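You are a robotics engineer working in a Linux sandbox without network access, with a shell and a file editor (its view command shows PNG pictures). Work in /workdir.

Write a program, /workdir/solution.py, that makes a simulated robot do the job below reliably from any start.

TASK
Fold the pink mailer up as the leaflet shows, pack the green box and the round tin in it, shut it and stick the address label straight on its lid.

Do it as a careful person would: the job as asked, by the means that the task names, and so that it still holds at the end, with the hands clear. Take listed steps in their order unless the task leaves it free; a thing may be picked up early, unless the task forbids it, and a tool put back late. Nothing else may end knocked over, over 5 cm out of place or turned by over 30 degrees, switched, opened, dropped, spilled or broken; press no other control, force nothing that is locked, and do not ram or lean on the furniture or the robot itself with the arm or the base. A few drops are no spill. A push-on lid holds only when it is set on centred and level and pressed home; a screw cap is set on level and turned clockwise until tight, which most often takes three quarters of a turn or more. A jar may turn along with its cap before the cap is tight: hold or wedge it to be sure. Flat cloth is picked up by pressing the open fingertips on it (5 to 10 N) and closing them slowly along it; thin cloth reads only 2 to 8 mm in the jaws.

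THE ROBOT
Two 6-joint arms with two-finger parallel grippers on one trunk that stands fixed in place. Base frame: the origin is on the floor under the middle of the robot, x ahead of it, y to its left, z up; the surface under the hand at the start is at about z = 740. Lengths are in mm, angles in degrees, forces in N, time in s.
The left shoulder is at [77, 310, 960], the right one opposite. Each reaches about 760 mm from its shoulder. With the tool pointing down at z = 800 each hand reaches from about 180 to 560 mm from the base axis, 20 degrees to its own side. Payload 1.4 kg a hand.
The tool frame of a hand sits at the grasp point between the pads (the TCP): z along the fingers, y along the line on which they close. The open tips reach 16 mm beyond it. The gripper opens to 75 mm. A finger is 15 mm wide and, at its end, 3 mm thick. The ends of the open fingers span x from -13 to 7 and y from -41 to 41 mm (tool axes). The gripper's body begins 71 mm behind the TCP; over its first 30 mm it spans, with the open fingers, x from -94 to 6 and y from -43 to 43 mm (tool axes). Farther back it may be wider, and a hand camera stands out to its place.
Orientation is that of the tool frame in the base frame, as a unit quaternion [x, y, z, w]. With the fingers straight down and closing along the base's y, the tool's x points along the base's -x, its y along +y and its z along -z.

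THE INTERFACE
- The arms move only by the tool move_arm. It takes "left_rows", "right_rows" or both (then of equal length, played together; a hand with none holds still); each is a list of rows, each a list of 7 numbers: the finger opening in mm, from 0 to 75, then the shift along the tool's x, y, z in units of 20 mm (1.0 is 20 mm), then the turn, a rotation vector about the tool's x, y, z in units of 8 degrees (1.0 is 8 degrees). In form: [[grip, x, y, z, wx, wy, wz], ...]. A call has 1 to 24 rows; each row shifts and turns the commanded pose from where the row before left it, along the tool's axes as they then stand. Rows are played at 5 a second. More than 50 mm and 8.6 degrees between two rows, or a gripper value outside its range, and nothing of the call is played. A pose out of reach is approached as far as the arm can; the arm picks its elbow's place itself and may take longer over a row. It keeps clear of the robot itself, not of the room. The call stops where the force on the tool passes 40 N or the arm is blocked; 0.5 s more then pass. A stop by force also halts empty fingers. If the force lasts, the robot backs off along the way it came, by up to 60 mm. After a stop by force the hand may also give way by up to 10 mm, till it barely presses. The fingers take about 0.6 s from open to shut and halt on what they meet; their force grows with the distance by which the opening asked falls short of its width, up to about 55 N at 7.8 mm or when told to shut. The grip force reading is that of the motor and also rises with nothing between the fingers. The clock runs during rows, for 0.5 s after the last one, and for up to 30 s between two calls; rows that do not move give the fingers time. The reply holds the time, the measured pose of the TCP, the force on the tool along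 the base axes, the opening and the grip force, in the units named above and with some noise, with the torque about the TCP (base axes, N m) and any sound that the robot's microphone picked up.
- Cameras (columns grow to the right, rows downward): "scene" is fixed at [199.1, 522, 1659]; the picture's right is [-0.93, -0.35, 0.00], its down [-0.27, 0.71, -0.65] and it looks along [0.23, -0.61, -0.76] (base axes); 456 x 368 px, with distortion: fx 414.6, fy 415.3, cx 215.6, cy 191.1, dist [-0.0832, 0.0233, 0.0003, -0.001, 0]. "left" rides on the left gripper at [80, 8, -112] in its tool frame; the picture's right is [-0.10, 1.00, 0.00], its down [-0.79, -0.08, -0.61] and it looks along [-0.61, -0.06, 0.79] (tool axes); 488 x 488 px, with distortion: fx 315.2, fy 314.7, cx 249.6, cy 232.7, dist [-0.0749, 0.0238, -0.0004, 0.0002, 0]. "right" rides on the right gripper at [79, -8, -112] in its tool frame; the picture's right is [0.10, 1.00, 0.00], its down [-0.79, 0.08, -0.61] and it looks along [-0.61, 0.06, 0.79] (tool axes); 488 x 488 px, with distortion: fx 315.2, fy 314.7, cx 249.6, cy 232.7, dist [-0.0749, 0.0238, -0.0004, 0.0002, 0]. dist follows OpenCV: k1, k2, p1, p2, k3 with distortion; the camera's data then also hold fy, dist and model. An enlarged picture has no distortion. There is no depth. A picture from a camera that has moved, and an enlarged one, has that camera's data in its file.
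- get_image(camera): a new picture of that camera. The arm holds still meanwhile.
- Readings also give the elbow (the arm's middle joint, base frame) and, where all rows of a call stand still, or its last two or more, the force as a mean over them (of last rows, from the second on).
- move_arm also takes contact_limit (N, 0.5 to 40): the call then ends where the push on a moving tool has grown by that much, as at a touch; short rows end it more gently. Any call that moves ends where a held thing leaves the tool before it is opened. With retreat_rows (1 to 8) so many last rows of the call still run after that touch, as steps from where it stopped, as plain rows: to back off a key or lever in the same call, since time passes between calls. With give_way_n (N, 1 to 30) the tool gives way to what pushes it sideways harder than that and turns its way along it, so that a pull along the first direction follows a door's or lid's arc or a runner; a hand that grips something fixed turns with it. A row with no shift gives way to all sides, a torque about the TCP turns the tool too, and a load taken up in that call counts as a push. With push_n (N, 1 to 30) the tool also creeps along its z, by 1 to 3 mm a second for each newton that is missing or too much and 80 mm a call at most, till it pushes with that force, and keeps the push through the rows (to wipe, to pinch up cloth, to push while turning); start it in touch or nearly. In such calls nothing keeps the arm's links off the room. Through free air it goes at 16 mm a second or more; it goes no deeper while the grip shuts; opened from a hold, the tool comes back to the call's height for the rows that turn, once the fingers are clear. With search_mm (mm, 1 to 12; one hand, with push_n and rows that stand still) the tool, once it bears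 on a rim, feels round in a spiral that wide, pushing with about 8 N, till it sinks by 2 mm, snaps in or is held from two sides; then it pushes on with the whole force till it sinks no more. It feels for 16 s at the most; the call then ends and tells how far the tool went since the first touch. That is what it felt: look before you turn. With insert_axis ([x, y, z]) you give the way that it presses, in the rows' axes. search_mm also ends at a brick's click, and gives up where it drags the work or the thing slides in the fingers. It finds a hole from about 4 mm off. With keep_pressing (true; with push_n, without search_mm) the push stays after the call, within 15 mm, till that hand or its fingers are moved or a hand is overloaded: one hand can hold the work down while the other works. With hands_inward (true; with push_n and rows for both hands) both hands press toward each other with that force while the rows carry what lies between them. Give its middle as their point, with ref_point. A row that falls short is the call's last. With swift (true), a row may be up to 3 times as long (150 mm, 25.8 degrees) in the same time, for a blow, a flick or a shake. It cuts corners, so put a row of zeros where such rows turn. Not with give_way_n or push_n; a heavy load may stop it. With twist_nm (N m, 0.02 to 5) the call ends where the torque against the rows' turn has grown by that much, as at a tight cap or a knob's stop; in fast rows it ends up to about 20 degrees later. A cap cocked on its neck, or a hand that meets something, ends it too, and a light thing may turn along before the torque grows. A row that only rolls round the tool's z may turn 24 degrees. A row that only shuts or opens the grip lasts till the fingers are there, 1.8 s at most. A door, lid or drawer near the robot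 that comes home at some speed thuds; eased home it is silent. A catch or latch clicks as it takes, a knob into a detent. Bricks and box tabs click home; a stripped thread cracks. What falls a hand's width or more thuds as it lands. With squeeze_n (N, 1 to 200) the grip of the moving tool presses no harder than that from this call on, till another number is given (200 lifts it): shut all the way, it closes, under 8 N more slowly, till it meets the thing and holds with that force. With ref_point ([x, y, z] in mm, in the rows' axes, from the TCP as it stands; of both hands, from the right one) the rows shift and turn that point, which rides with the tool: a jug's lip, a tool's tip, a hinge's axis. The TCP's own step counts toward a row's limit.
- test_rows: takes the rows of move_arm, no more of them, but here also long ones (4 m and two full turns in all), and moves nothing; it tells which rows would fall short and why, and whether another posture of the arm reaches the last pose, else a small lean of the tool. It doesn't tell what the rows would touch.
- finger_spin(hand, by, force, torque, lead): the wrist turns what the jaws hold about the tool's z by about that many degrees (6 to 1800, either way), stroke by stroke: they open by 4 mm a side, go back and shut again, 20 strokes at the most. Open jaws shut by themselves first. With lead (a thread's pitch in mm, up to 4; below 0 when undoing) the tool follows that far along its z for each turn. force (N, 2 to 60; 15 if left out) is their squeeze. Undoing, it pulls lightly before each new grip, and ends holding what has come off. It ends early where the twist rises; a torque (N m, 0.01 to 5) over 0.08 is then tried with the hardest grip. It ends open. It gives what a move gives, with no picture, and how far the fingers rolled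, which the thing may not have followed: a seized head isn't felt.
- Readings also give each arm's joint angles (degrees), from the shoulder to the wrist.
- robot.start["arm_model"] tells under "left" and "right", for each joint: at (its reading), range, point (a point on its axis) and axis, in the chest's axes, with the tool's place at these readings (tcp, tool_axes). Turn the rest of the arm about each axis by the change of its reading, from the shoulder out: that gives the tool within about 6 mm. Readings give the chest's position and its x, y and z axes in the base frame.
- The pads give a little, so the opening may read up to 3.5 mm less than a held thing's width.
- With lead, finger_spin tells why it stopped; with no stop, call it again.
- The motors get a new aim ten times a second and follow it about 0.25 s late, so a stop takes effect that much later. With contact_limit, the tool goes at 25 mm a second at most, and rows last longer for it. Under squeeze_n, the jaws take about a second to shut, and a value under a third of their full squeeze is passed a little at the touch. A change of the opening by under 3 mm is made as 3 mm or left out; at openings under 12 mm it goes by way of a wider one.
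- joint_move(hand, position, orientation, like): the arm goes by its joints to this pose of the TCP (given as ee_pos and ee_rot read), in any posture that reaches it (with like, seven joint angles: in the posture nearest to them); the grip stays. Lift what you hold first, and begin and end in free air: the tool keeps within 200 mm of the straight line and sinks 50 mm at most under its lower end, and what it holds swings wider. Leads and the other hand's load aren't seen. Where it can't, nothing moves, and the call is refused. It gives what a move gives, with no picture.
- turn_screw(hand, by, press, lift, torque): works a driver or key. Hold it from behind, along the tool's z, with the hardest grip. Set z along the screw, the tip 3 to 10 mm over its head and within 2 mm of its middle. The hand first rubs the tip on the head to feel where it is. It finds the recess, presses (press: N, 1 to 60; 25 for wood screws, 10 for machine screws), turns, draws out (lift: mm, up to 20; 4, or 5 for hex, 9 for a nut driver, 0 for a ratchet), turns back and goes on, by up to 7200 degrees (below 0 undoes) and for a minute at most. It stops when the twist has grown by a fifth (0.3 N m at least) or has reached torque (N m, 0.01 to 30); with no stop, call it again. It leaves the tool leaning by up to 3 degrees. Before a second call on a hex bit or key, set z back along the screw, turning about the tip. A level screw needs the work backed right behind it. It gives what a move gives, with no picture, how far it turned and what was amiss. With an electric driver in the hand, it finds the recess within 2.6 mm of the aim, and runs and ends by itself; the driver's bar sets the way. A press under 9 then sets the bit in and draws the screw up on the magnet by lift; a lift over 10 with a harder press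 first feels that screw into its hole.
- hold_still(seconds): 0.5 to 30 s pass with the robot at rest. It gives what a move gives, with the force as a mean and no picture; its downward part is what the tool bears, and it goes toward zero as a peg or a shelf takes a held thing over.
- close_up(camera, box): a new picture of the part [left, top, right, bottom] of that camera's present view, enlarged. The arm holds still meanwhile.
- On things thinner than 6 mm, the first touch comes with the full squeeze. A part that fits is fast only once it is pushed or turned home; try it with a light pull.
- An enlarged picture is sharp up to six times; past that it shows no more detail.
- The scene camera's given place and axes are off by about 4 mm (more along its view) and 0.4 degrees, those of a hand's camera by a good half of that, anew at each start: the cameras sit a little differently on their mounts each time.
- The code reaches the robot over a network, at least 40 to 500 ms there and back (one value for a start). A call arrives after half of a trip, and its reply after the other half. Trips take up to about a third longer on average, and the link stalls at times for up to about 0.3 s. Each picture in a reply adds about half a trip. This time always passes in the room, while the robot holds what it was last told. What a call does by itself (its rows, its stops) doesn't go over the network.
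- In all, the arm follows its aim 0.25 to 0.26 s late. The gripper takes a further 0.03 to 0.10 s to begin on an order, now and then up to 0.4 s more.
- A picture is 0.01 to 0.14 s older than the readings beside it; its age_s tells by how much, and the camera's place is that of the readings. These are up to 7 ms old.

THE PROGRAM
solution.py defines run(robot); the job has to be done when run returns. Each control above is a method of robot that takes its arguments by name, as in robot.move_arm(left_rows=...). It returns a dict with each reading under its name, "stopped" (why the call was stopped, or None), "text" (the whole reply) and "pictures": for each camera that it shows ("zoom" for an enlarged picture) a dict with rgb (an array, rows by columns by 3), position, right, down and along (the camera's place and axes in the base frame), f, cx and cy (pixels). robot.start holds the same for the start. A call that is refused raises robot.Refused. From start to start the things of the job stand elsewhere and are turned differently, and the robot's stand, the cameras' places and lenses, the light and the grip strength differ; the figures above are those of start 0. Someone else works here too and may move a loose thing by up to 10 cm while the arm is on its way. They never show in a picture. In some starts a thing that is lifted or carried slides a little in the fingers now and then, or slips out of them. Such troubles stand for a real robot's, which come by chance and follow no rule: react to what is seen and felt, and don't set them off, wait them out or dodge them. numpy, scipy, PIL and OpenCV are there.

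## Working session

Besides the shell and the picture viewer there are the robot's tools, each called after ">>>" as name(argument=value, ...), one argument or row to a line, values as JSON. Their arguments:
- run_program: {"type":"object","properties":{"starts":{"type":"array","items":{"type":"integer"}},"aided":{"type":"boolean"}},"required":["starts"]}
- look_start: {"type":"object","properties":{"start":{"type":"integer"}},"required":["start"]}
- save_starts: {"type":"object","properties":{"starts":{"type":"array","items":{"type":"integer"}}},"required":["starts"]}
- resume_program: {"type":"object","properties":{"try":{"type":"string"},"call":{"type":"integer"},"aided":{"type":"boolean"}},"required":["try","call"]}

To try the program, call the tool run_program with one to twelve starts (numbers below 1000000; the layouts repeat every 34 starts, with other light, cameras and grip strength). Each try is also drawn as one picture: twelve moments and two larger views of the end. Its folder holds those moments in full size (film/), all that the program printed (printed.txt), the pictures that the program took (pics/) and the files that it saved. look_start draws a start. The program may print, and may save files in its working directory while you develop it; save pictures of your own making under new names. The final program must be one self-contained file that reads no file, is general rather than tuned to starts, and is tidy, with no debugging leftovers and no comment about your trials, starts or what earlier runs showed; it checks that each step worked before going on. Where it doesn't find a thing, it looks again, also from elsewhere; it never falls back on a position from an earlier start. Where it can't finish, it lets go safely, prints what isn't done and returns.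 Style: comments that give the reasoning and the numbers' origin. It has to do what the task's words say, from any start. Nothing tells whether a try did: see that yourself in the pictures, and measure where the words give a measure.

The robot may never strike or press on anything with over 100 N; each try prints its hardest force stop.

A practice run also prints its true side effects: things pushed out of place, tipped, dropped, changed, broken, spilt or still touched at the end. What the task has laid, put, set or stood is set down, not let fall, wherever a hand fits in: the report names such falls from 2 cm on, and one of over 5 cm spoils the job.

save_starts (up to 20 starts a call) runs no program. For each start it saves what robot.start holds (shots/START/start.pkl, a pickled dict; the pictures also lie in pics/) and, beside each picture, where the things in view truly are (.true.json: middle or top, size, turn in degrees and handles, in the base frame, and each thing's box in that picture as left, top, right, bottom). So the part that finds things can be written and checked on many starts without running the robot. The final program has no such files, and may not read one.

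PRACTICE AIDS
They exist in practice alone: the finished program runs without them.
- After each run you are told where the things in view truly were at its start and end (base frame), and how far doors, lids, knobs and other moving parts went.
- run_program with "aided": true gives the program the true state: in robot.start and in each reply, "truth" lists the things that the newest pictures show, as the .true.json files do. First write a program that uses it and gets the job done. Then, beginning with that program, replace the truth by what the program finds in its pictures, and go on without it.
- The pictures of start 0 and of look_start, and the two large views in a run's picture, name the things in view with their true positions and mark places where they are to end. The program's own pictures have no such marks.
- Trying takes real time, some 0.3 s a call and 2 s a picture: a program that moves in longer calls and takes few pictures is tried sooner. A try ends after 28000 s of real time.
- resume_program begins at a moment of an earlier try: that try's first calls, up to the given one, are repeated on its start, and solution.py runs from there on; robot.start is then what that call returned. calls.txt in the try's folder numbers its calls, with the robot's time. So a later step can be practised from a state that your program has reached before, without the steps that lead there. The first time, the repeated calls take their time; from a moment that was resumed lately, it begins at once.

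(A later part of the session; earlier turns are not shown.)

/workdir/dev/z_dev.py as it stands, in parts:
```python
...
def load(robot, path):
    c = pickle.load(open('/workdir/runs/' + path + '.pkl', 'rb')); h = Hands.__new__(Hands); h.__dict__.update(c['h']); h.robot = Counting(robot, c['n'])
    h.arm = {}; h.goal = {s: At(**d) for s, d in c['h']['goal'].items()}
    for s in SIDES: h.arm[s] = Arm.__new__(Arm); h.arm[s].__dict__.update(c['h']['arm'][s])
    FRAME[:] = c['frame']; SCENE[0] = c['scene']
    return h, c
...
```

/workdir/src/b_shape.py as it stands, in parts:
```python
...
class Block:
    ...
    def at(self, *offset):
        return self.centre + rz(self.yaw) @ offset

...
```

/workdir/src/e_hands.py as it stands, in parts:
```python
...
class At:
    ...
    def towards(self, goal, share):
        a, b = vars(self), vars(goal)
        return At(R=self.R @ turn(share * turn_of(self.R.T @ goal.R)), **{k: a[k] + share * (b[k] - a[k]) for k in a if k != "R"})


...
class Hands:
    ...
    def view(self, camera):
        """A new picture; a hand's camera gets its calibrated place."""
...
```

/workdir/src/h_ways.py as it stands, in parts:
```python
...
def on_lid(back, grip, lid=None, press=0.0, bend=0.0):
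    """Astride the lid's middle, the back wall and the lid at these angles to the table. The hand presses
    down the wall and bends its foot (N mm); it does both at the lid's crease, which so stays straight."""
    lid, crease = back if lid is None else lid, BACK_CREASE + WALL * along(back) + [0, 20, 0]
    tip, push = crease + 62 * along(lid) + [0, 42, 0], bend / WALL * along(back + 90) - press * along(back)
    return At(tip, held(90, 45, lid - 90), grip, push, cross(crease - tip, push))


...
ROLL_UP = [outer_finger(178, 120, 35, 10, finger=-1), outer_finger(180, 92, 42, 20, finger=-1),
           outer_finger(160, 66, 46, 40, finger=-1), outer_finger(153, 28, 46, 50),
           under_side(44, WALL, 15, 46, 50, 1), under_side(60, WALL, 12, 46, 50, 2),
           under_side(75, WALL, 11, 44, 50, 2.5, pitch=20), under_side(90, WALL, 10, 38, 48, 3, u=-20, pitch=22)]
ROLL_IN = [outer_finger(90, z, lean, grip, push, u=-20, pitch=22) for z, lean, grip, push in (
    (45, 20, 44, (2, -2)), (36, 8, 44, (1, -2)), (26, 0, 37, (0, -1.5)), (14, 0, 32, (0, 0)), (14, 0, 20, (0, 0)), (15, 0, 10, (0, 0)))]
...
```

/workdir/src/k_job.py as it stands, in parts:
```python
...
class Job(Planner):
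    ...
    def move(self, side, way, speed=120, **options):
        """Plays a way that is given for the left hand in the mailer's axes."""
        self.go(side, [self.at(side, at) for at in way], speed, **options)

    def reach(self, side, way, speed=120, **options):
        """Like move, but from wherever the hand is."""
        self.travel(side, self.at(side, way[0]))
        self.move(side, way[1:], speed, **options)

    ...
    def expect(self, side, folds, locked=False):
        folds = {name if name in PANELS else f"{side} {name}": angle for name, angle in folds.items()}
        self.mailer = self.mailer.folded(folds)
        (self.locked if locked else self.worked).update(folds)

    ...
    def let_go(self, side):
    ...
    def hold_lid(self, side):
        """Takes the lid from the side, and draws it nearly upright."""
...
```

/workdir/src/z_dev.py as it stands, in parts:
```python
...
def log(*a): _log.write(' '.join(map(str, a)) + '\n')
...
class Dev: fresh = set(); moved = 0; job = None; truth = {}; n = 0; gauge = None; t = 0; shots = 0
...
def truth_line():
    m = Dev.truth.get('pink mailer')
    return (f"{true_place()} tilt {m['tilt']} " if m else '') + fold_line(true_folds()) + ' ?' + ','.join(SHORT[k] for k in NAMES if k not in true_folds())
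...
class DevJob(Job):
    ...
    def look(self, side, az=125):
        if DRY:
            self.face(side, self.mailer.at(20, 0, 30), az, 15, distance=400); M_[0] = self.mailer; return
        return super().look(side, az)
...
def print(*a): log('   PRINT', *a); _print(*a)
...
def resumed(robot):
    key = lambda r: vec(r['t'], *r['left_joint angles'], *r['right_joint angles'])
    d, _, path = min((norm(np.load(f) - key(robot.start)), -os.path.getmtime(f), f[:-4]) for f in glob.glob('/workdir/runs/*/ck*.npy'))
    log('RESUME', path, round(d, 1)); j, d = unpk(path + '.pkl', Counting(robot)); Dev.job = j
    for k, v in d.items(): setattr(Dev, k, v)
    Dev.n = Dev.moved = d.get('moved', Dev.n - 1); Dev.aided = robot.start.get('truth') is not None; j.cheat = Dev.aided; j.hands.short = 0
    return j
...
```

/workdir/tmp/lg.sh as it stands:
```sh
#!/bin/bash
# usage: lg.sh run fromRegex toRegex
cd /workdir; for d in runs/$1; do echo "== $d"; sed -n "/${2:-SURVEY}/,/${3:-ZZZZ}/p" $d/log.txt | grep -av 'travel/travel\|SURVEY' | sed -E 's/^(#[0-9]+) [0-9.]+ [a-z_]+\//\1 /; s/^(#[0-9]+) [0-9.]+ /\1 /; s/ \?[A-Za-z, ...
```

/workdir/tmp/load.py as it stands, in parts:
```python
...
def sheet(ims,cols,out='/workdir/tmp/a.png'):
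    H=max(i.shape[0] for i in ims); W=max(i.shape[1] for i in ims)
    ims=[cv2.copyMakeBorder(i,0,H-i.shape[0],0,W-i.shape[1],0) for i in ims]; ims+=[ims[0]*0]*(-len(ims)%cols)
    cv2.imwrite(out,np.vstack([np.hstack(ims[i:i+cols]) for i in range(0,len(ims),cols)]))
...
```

View /workdir/tmp/a.png

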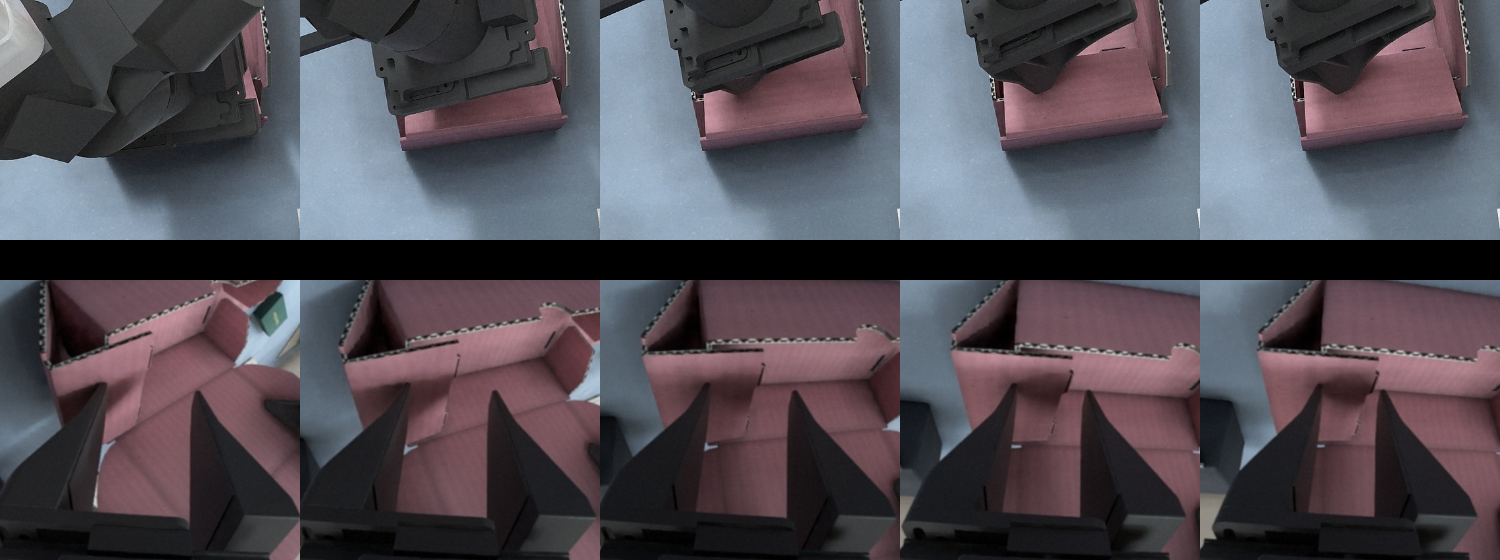

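```bash
cd /workdir; cat runs/103_start243/log.txt | sed -E 's/Lfe=.*(Rfe)/\1/; s/\?.*//; s/ +/ /g' | cut -c1-170 | head -18; python3 - <<'E'
exec(open('tmp/load.py').read())
for a in ROLL_UP+ROLL_IN[:4]:
    print([ (a.tip+s*a.grip/2*a.R[:,1]).round().tolist() for s in (1,-1)], a.grip)
a=sorted(glob.glob('runs/103_start243/v*.jpg'))[:2]; b=sorted(glob.glob('runs/103_start243/pics/*right.png'))
print(b)
sheet([cv2.resize(cv2.imread(f),(400,320)) for f in a]+[cv2.resize(cv2.imread(f),(400,400)) for f in b[:3]],5)
E
```

```text
RESUME /workdir/runs/101_start243/ck5 0.0
#218 376.5 _run_code/let_go L8 at [-53.5 94.5 111.5] d [ 1.2 -1.4 -0.3] r [-0. 0.1 0.3] F [-0.9 -1.3 -2.2] w 35.5 
#219 378.5 travel/travel L6 at [-105.1 143.9 295.9] d [ 2.4 -0.7 -2.1] r [-0.1 -0.4 -0.3] F [ 0.7 0.5 -3.1] 
#221 LOOK l sup 0.82 err [ 1. -0. -0.] {Ro: -7, Rt: 11, Ri: -16} moved [ 0. -1. 0.] true [367.3 -60.7 -6.3] tilt 0 F=88 tuck=1 Rfe=91 Rbe=77 Ro=42 Rt=9 Ri=13 Rw=3 
#222 382.9 travel/travel L6 at [101.2 143.5 141.7] d [2.6 1.5 1. ] r [-0.3 -0.8 0.1] F [-2.4 0.3 -0.6] w 59.3 
#223 384.4 _run_code/hold_lid L4 at [ 96.3 60.2 115.2] d [-2.3 -1.8 -0.5] r [ 0.1 0.3 -0.1] F [ 1.5 -0.2 -1. ] w 59.3 
#224 385.9 _run_code/hold_lid L4 at [ 55.6 62.7 119.5] d [-2.2 0.7 -1.9] r [0.4 0.6 0. ] F [ 3.7 -0.4 1. ] w 2.3 g 51 
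#225 387.3 _run_module_as_main/_run_code L3 at [ 44.3 65.7 112.6] d [-5.5 3.7 -8.8] r [0.9 2. 0.4] F [-4.7 0.9 3.5] w 2.3 g 51 
#226 388.3 travel/travel R1 at [-107. -63.6 235.4] d [ 0.1 0.1 -0.8] r [0.1 0.1 0.1] F [0.4 0.9 1. ] 
#228 LOOK r sup 0.89 err [1. 1. 0.] {} moved [-11. 3. 0.] true [357.2 -57.8 -6.3] tilt 0 F=88 B=87 lid=3 tuck=1 Rfe,Rbe,Ro,Rt,Ri | 0.4s
#229 391.1 travel/travel R5 at [ -27.2 -182.4 117.9] d [-1.2 -0.3 0.7] r [-0.1 -0.1 -0.1] F [0.8 0.9 2.2] w 10.3 
#230 394.2 _run_module_as_main/_run_code R12 at [ -24.7 -116.2 41.6] d [ 1.3 -13.4 -6.7] r [-3.1 0.6 -2.5] F [-1.1 -9.6 3.2] w 50.7 
#231 >> [363.1 -48.7 -8.3] tilt 0 B=88 lid=3 tuck=1 Lbe=82 Lw=7 Rfe=90 Rbe=77 Ro=15 Rt=24 Ri=98 Rw=3 
#233 396.2 _run_module_as_main/_run_code R3 at [-22.4 -95.6 62.1] d [ 3.6 -11.7 -1.7] r [-2.4 -0.2 -2.4] F [ -1.6 -12.5 9.5] w 50.5 
#234 >> [366. -44.7 -8.3] tilt 0 B=87 lid=5 tuck=1 Lbe=82 Lw=8 Rfe=90 Rbe=87 Ro=35 Rt=29 Ri=97 Rw=3 
#236 398.5 _run_module_as_main/_run_code R2 at [-18.4 -57.5 78.4] d [ 1.6 13.3 14.2] r [ 3.4 -1. 1.9] F [-0.2 -1.7 1.3] w 47.3 
#237 >> [366.1 -45.7 -7.3] tilt 0 F=88 lid=5 tuck=1 Lbe=82 Lw=7 Rfe=91 Rbe=86 Ro=63 Rt=23 Ri=93 Rw=3 
#239 400.5 _run_module_as_main/_run_code R3 at [-18.2 -51.5 68.9] d [ 1.8 17.8 16.4] r [ 4.3 -0.4 1.3] F [-1.1 -1.7 11.8] w 44.3 
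[[-26.0, 186.0, 114.0], [-26.0, 178.0, 120.0]] 10
[[-26.0, 195.0, 79.0], [-26.0, 180.0, 92.0]] 20
[[-26.0, 188.0, 37.0], [-26.0, 160.0, 66.0]] 40
[[-26.0, 153.0, 28.0], [-26.0, 118.0, 64.0]] 50
[[-26.0, 120.0, 30.0], [-26.0, 85.0, 66.0]] 50
[[-26.0, 113.0, 41.0], [-26.0, 78.0, 77.0]] 50
[[-26.0, 102.0, 46.0], [-26.0, 66.0, 81.0]] 50
[[-20.0, 90.0, 49.0], [-20.0, 52.0, 79.0]] 48
[[-20.0, 90.0, 45.0], [-20.0, 49.0, 60.0]] 44
[[-20.0, 90.0, 36.0], [-20.0, 46.0, 42.0]] 44
[[-20.0, 90.0, 26.0], [-20.0, 53.0, 26.0]] 37
[[-20.0, 90.0, 14.0], [-20.0, 58.0, 14.0]] 32
['runs/103_start243/pics/267_right.png', 'runs/103_start243/pics/272_right.png', 'runs/103_start243/pics/275_right.png', 'runs/103_start243/pics/278_right.png', 'runs/103_start243/pics/281_right.png', 'runs/103_start243/pics/284_right.png', 'runs/103_start243/pics/287_right.png', 'runs/103_start243/pics/290_right.png']
```

View /workdir/tmp/a.png

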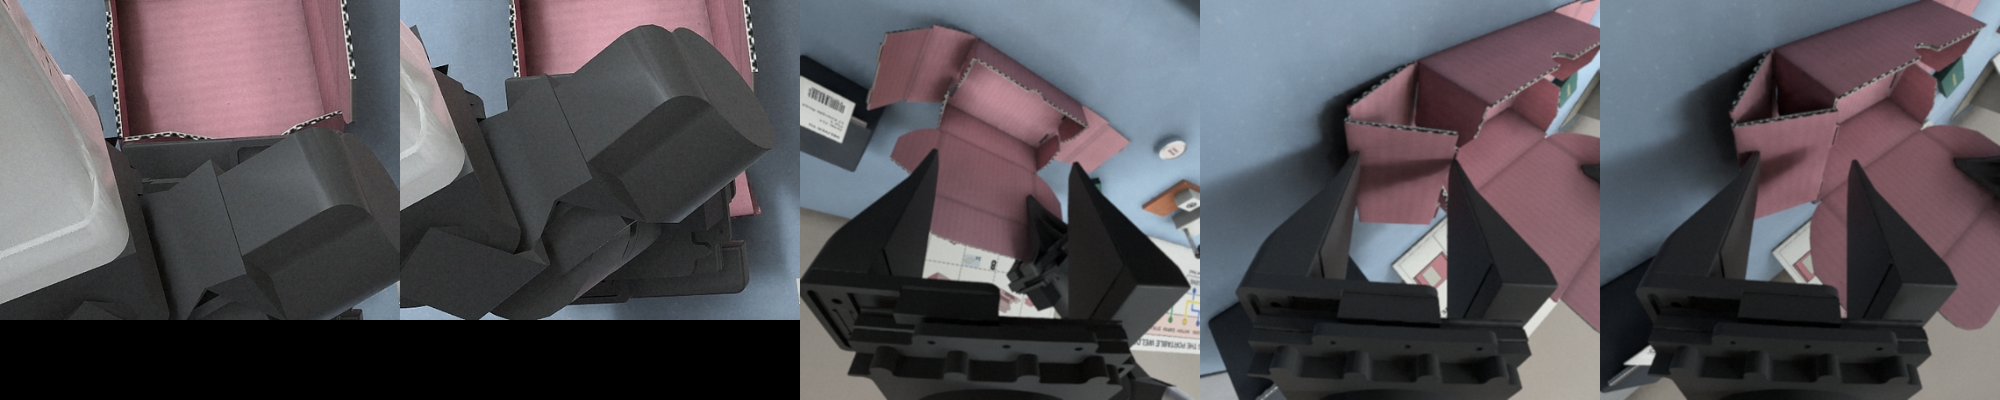

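```bash
cd /workdir; cat <<'E' | ./mk.sh
def run(robot):
    j = resumed(robot); j.cheat = False; side = 'right'; holder = 'left'
    j.let_go(holder); j.look(holder); j.hold_lid(holder); j.move(holder, [on_lid(92, 0, press=7)], 50); j.expect(side, {"back": 90, "lid": 0})
    j.look(side, 160); c = j.mailer.at(0, -85, 40)
    j.reach(side, ROLL_UP[:1], 80)
    for a, b in zip(ROLL_UP[:4], ROLL_UP[1:5]):
        for f in (0.5, 1):
            j.move(side, [a.towards(b, f)], 80); j.hands.view('scene'); v = j.hands.view(side); cv2.imwrite(f'h{Dev.n}.jpg', v.rgb[..., ::-1]); log('   >>', truth_line())
E
```

```text
(no output)
```

>>> resume_program(
  try="101_start243",
  call=217,
  aided=true,
)

```text
start 243: the program crashed; ended at 390 s after 12 calls; force stops 0; side effects: mo mailer lid is still touched; mo mailer left dust is still touched; picture: runs/104_start243/film.png
truly, at the start (base frame, mm): pink mailer middle [338.0, -79.0, 741.0], turned -88.0 degrees; green box middle [502.0, 187.0, 749.0], turned -137.0 degrees; pink mailer inside top [342.0, -79.0, 743.0], turned -88.0 degrees; round tin middle [325.0, 218.0, 748.0], turned -100.0 degrees; address label middle [443.0, -295.0, 815.0], turned -103.0 degrees; pink mailer front wall middle [255.0, -82.0, 741.0], turned to 0.0 degrees (shut 90.0, open 0.0); pink mailer right outer wall middle [342.0, -197.0, 741.0], turned to -0.0 degrees (shut 90.0, open 0.0); pink mailer right front ear middle [260.0, -191.0, 741.0], turned to -0.0 degrees (shut 90.0, open 0.0); pink mailer right wall top middle [343.0, -229.0, 741.0], turned to 0.0 degrees (shut 90.0, open 0.0); pink mailer back wall middle [421.0, -76.0, 741.0], turned to -0.0 degrees (shut 90.0, open 0.0); pink mailer left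 inner wall middle [331.0, 102.0, 741.0], turned to 0.0 degrees (shut 90.0, open 0.0); pink mailer left wall top middle [332.0, 70.0, 741.0], turned to 0.0 degrees (shut 90.0, open 0.0); pink mailer left front ear middle [252.0, 26.0, 741.0], turned to -0.0 degrees (shut 90.0, open 0.0); pink mailer right back ear middle [423.0, -185.0, 741.0], turned to 0.0 degrees (shut 90.0, open 0.0); pink mailer left outer wall middle [333.0, 38.0, 741.0], turned to -0.0 degrees (shut 90.0, open 0.0); pink mailer right inner wall middle [344.0, -261.0, 741.0], turned to 0.0 degrees (shut 90.0, open 0.0)
truly, at the end (base frame, mm): pink mailer middle [374.0, -64.0, 741.0], turned -98.0 degrees; green box middle [502.0, 187.0, 749.0], turned -137.0 degrees; pink mailer inside top [378.0, -64.0, 743.0], turned -98.0 degrees; round tin middle [325.0, 218.0, 748.0], turned -100.0 degrees; address label middle [443.0, -295.0, 815.0], turned -103.0 degrees; pink mailer left lid wing middle [440.0, 26.0, 852.0], turned to 4.8 degrees (shut 90.0, open 0.0); pink mailer lid middle [429.0, -71.0, 852.0], turned to 3.4 degrees (shut 90.0, open 0.0); pink mailer right inner wall middle [354.0, -217.0, 805.0], turned to 12.8 degrees (shut 90.0, open 0.0); pink mailer tuck flap middle [427.0, -71.0, 930.0], turned to 1.4 degrees (shut 90.0, open 0.0); pink mailer left back ear middle [417.0, 20.0, 770.0], turned to 81.5 degrees (shut 90.0, open 0.0); pink mailer right wall top middle [356.0, -200.0, 779.0], turned to 8.7 degrees (shut 90.0, open 0.0); pink mailer back wall middle [429.0, -71.0, 771.0], turned to 87.5 degrees (shut 90.0, open 0.0); pink mailer right lid wing middle [416.0, -168.0, 852.0], turned to 2.7 degrees (shut 90.0, open 0.0); pink mailer left front ear middle [354.0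, 24.0, 770.0], turned to 90.5 degrees (shut 90.0, open 0.0); pink mailer right outer wall middle [360.0, -175.0, 759.0], turned to 36.8 degrees (shut 90.0, open 0.0); pink mailer left outer wall middle [390.0, 53.0, 742.0], turned to 0.5 degrees (shut 90.0, open 0.0)
truly, parts that move: pink mailer front wall turns from 90 (shut) to 0 (open) degrees: 0 at the start, 0 to 88.2 on the way, 87.7 at the end; pink mailer right outer wall turns from 90 (shut) to 0 (open) degrees: -0 at the start, -0 to 42.3 on the way, 36.8 at the end; pink mailer right front ear turns from 90 (shut) to 0 (open) degrees: -0 at the start, -0 to 90.6 on the way, 90.6 at the end; pink mailer right wall top turns from 90 (shut) to 0 (open) degrees: 0 at the start, 0 to 8.8 on the way, 8.7 at the end; pink mailer back wall turns from 90 (shut) to 0 (open) degrees: -0 at the start, -0 to 87.6 on the way, 87.5 at the end; pink mailer left inner wall turns from 90 (shut) to 0 (open) degrees: 0 at the start, 0 to 0 on the way, -0 at the end; pink mailer left wall top turns from 90 (shut) to 0 (open) degrees: 0 at the start, 0 to 0 on the way, -0 at the end; pink mailer left front ear turns from 90 (shut) to 0 (open) degrees: -0 at the start, -0 to 90.5 on the way, 90.5 at the end
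Traceback (most recent call last):
  File "solution.py", line 2337, in run
    j.reach(side, ROLL_UP[:1], 80)
    ~~~~~~~^^^^^^^^^^^^^^^^^^^^^^^
  File "solution.py", line 1513, in reach
    self.move(side, way[1:], speed, **options)
    ~~~~~~~~~^^^^^^^^^^^^^^^^^^^^^^^^^^^^^^^^^
  File "solution.py", line 1508, in move
    self.go(side, [self.at(side, at) for at in way], speed, **options)
    ~~~~~~~^^^^^^^^^^^^^^^^^^^^^^^^^^^^^^^^^^^^^^^^^^^^^^^^^^^^^^^^^^^
  File "solution.py", line 1184, in go
    self.play({side: self.hands.track(side, way, speed)}, **options)
                     ~~~~~~~~~~~~~~~~^^^^^^^^^^^^^^^^^^
  File "solution.py", line 760, in track
    return Track(self.arm[side], rows)
  File "solution.py", line 690, in __init__
    rests = arm.nearest(arm.solve(stack(way, "tip"), stack(way, "R")), stack(way, "tip"))
                        ~~~~~~~~~^^^^^^^^^^^^^^^^^^^^^^^^^^^^^^^^^^^^
  File "solution.py", line 184, in solve
    q = wanted = self.ideal(tip - TIP * R[..., 2], R)
                                        ~^^^^^^^^
IndexError: index 2 is out of bounds for axis 0 with size 0
```

```bash
cd /workdir; W=140 tmp/lg.sh '101*252' 'ck6 ' 'ck8 ' | grep -a -v 'PLAN\|shift\|carry\|let_go' | sed -E 's/Rfe=.*//' | tail -24; W=140 tmp/lg.sh '101*243' 'ck3 ' 'ck4 ' | grep -a 'sweep' | head -5
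```

```text
#282 roll_side L15 at [-21.2 67.3 68.5] d [-1.2 -3.5 4.4] r [-1.2 0.6 -0.9] F [-0.3 4.7 -0.2] w 47.0 
#283 roll_side L9 at [-15 71.2 25.8] d [5 -2.8 11.8] r [-0.4 -0.9 -0.2] F [-0.6 -0.4 3.8] w 31.7 
#284 roll_side L4 at [-13.3 82.8 25.1] d [3.7 -2.2 9.1] r [-1 0 0.2] F [3.2 -2.1 1.9] w 8.6 g 49 
#285 seat_tabs L2 at [-13.9 80.7 26.6] d [3.1 -4.3 -1.4] r [-0.9 -0.1 -0.2] F [1.6 -2.5 -2.6] w 21.6 
#286 seat_tabs L4 at [-15 83.2 29.6] d [2 -1.8 1.6] r [-0.4 -0.6 0.2] F [2 -1.7 0.4] w 8.4 
#287 seat_tabs L7 at [-16.9 83.4 26.6] d [0.1 -1.6 5.6] r [-0.4 -0.1 0.1] F [1.1 -0.5 15.7] w 8.4 
#288 seat_tabs L5 at [-21.2 85.7 23.2] d [-4.2 0.7 2.2] r [0 0.8 0 ] F [3 -1.9 23 ] w 8.4 
 ! stopped in row 2 (left hand): the force on the tool passed its limit at 40 N 
#289 seat_tabs L8 at [-23.5 82.9 5.7] d [-6.5 -2.1 -10.3] r [-0.6 1.7 0.4] F [1.2 -0.2 -0.5] w 18.5 stopped in row 2 (left hand): the force 
 PRINT rolling the left wall: stopped in row 2 (left hand): the force on the tool passed its limit at 40 N 
#297 LOOK l sup 0.90 err [0 0 0] {Lt: -15} moved [-1 1 0] true [426.9 -106.5 -8 ] tilt 0 Lfe=90 Lt=71 Lw=7 
#300 hold_front R4 at [-57 -44.9 38.2] d [-0.5 0.1 0.9] r [0.1 0.1 -0.1] F [-2.6 -1.7 2.4] w 29.8 
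#301 hold_front R5 at [-55.2 -46.6 35.5] d [0.1 -1.6 -1.9] r [-0.4 0.3 0 ] F [-0.3 0.4 2.9] w 2.4 g 58 
#304 LOOK l sup 0.90 err [0 0 -1] {} moved [0 1 1] true [426.9 -105.5 -7 ] tilt 0 F=89 B=88 Lfe=89 Lbe=87 Li=64 
#306 roll_side L15 at [-25.7 67.4 66.7] d [-5.7 -3.4 2.5] r [-0.8 0.8 -0.9] F [0.1 3.3 -1.5] w 47.5 
#307 roll_side L9 at [-20.2 72.5 16.2] d [-0.2 -1.5 2.2] r [-0.3 -0.2 -0.2] F [-0.6 -0.4 1.1] w 31.7 
#308 roll_side L4 at [-18.9 82.7 14.7] d [-1.9 -2.3 -1.3] r [0 0 -0.1] F [-5.1 1.7 0.8] w 8.4 g 44 
#309 seat_tabs L2 at [-16.3 79.8 26.2] d [0.7 -5.2 -1.8] r [-0.6 0 -0.2] F [-3.9 2.2 -2 ] w 22.6 
#310 seat_tabs L4 at [-16 82.3 27.6] d [1 -2.7 -0.4] r [-0.2 -0.2 0 ] F [1.1 -1.1 0 ] w 9.1 
 ! heard: click, click
#311 seat_tabs L7 at [-17.9 83.2 23.6] d [-0.9 -1.8 2.6] r [-0.5 0 -0.1] F [0.6 -1.6 16.2] w 9.1 
#312 roll_side L9 at [-23.8 83.7 90.6] d [-0.8 -1.3 0.6] r [-0.2 0 -0.1] F [-4.6 4.2 -2.2] w 26.4 
#316 LOOK l sup 0.89 err [-1 0 0] {} moved [1 -1 0] true [427.9 -106.5 -8 ] tilt 0 F=89 B=89 Lt=82 
#316 ===== ck8 @314 packing the green box
#183 sweep R2 at [73.1 -157.2 32.8] d [-1.7 -0.2 -1.2] r [0.2 0.1 -0.1] F [-3.9 0.5 3.2] w 0.0 
#184 sweep R3 at [73.8 -123.1 12.7] d [0.9 -1 0.7] r [0 0.1 -0.3] F [1.7 -1.5 1.8] w 0.0 
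#185 sweep R11 at [43 -55.4 23.6] d [12.7 2.1 5.8] r [0.4 -2.6 -0.1] F [-6.3 -1.4 0.7] w 0.0 
#187 sweep R13 at [27.3 -166.4 95.5] d [1.6 0.4 1.6] r [0 -0.7 0.2] F [-0.6 1.7 -2.7] w 0.0 
#192 sweep R2 at [-97.1 -148 34.5] d [-1.7 -0.7 -1.4] r [-0.1 0.3 0 ] F [0.1 -0.9 3.4] w 0.0 
```

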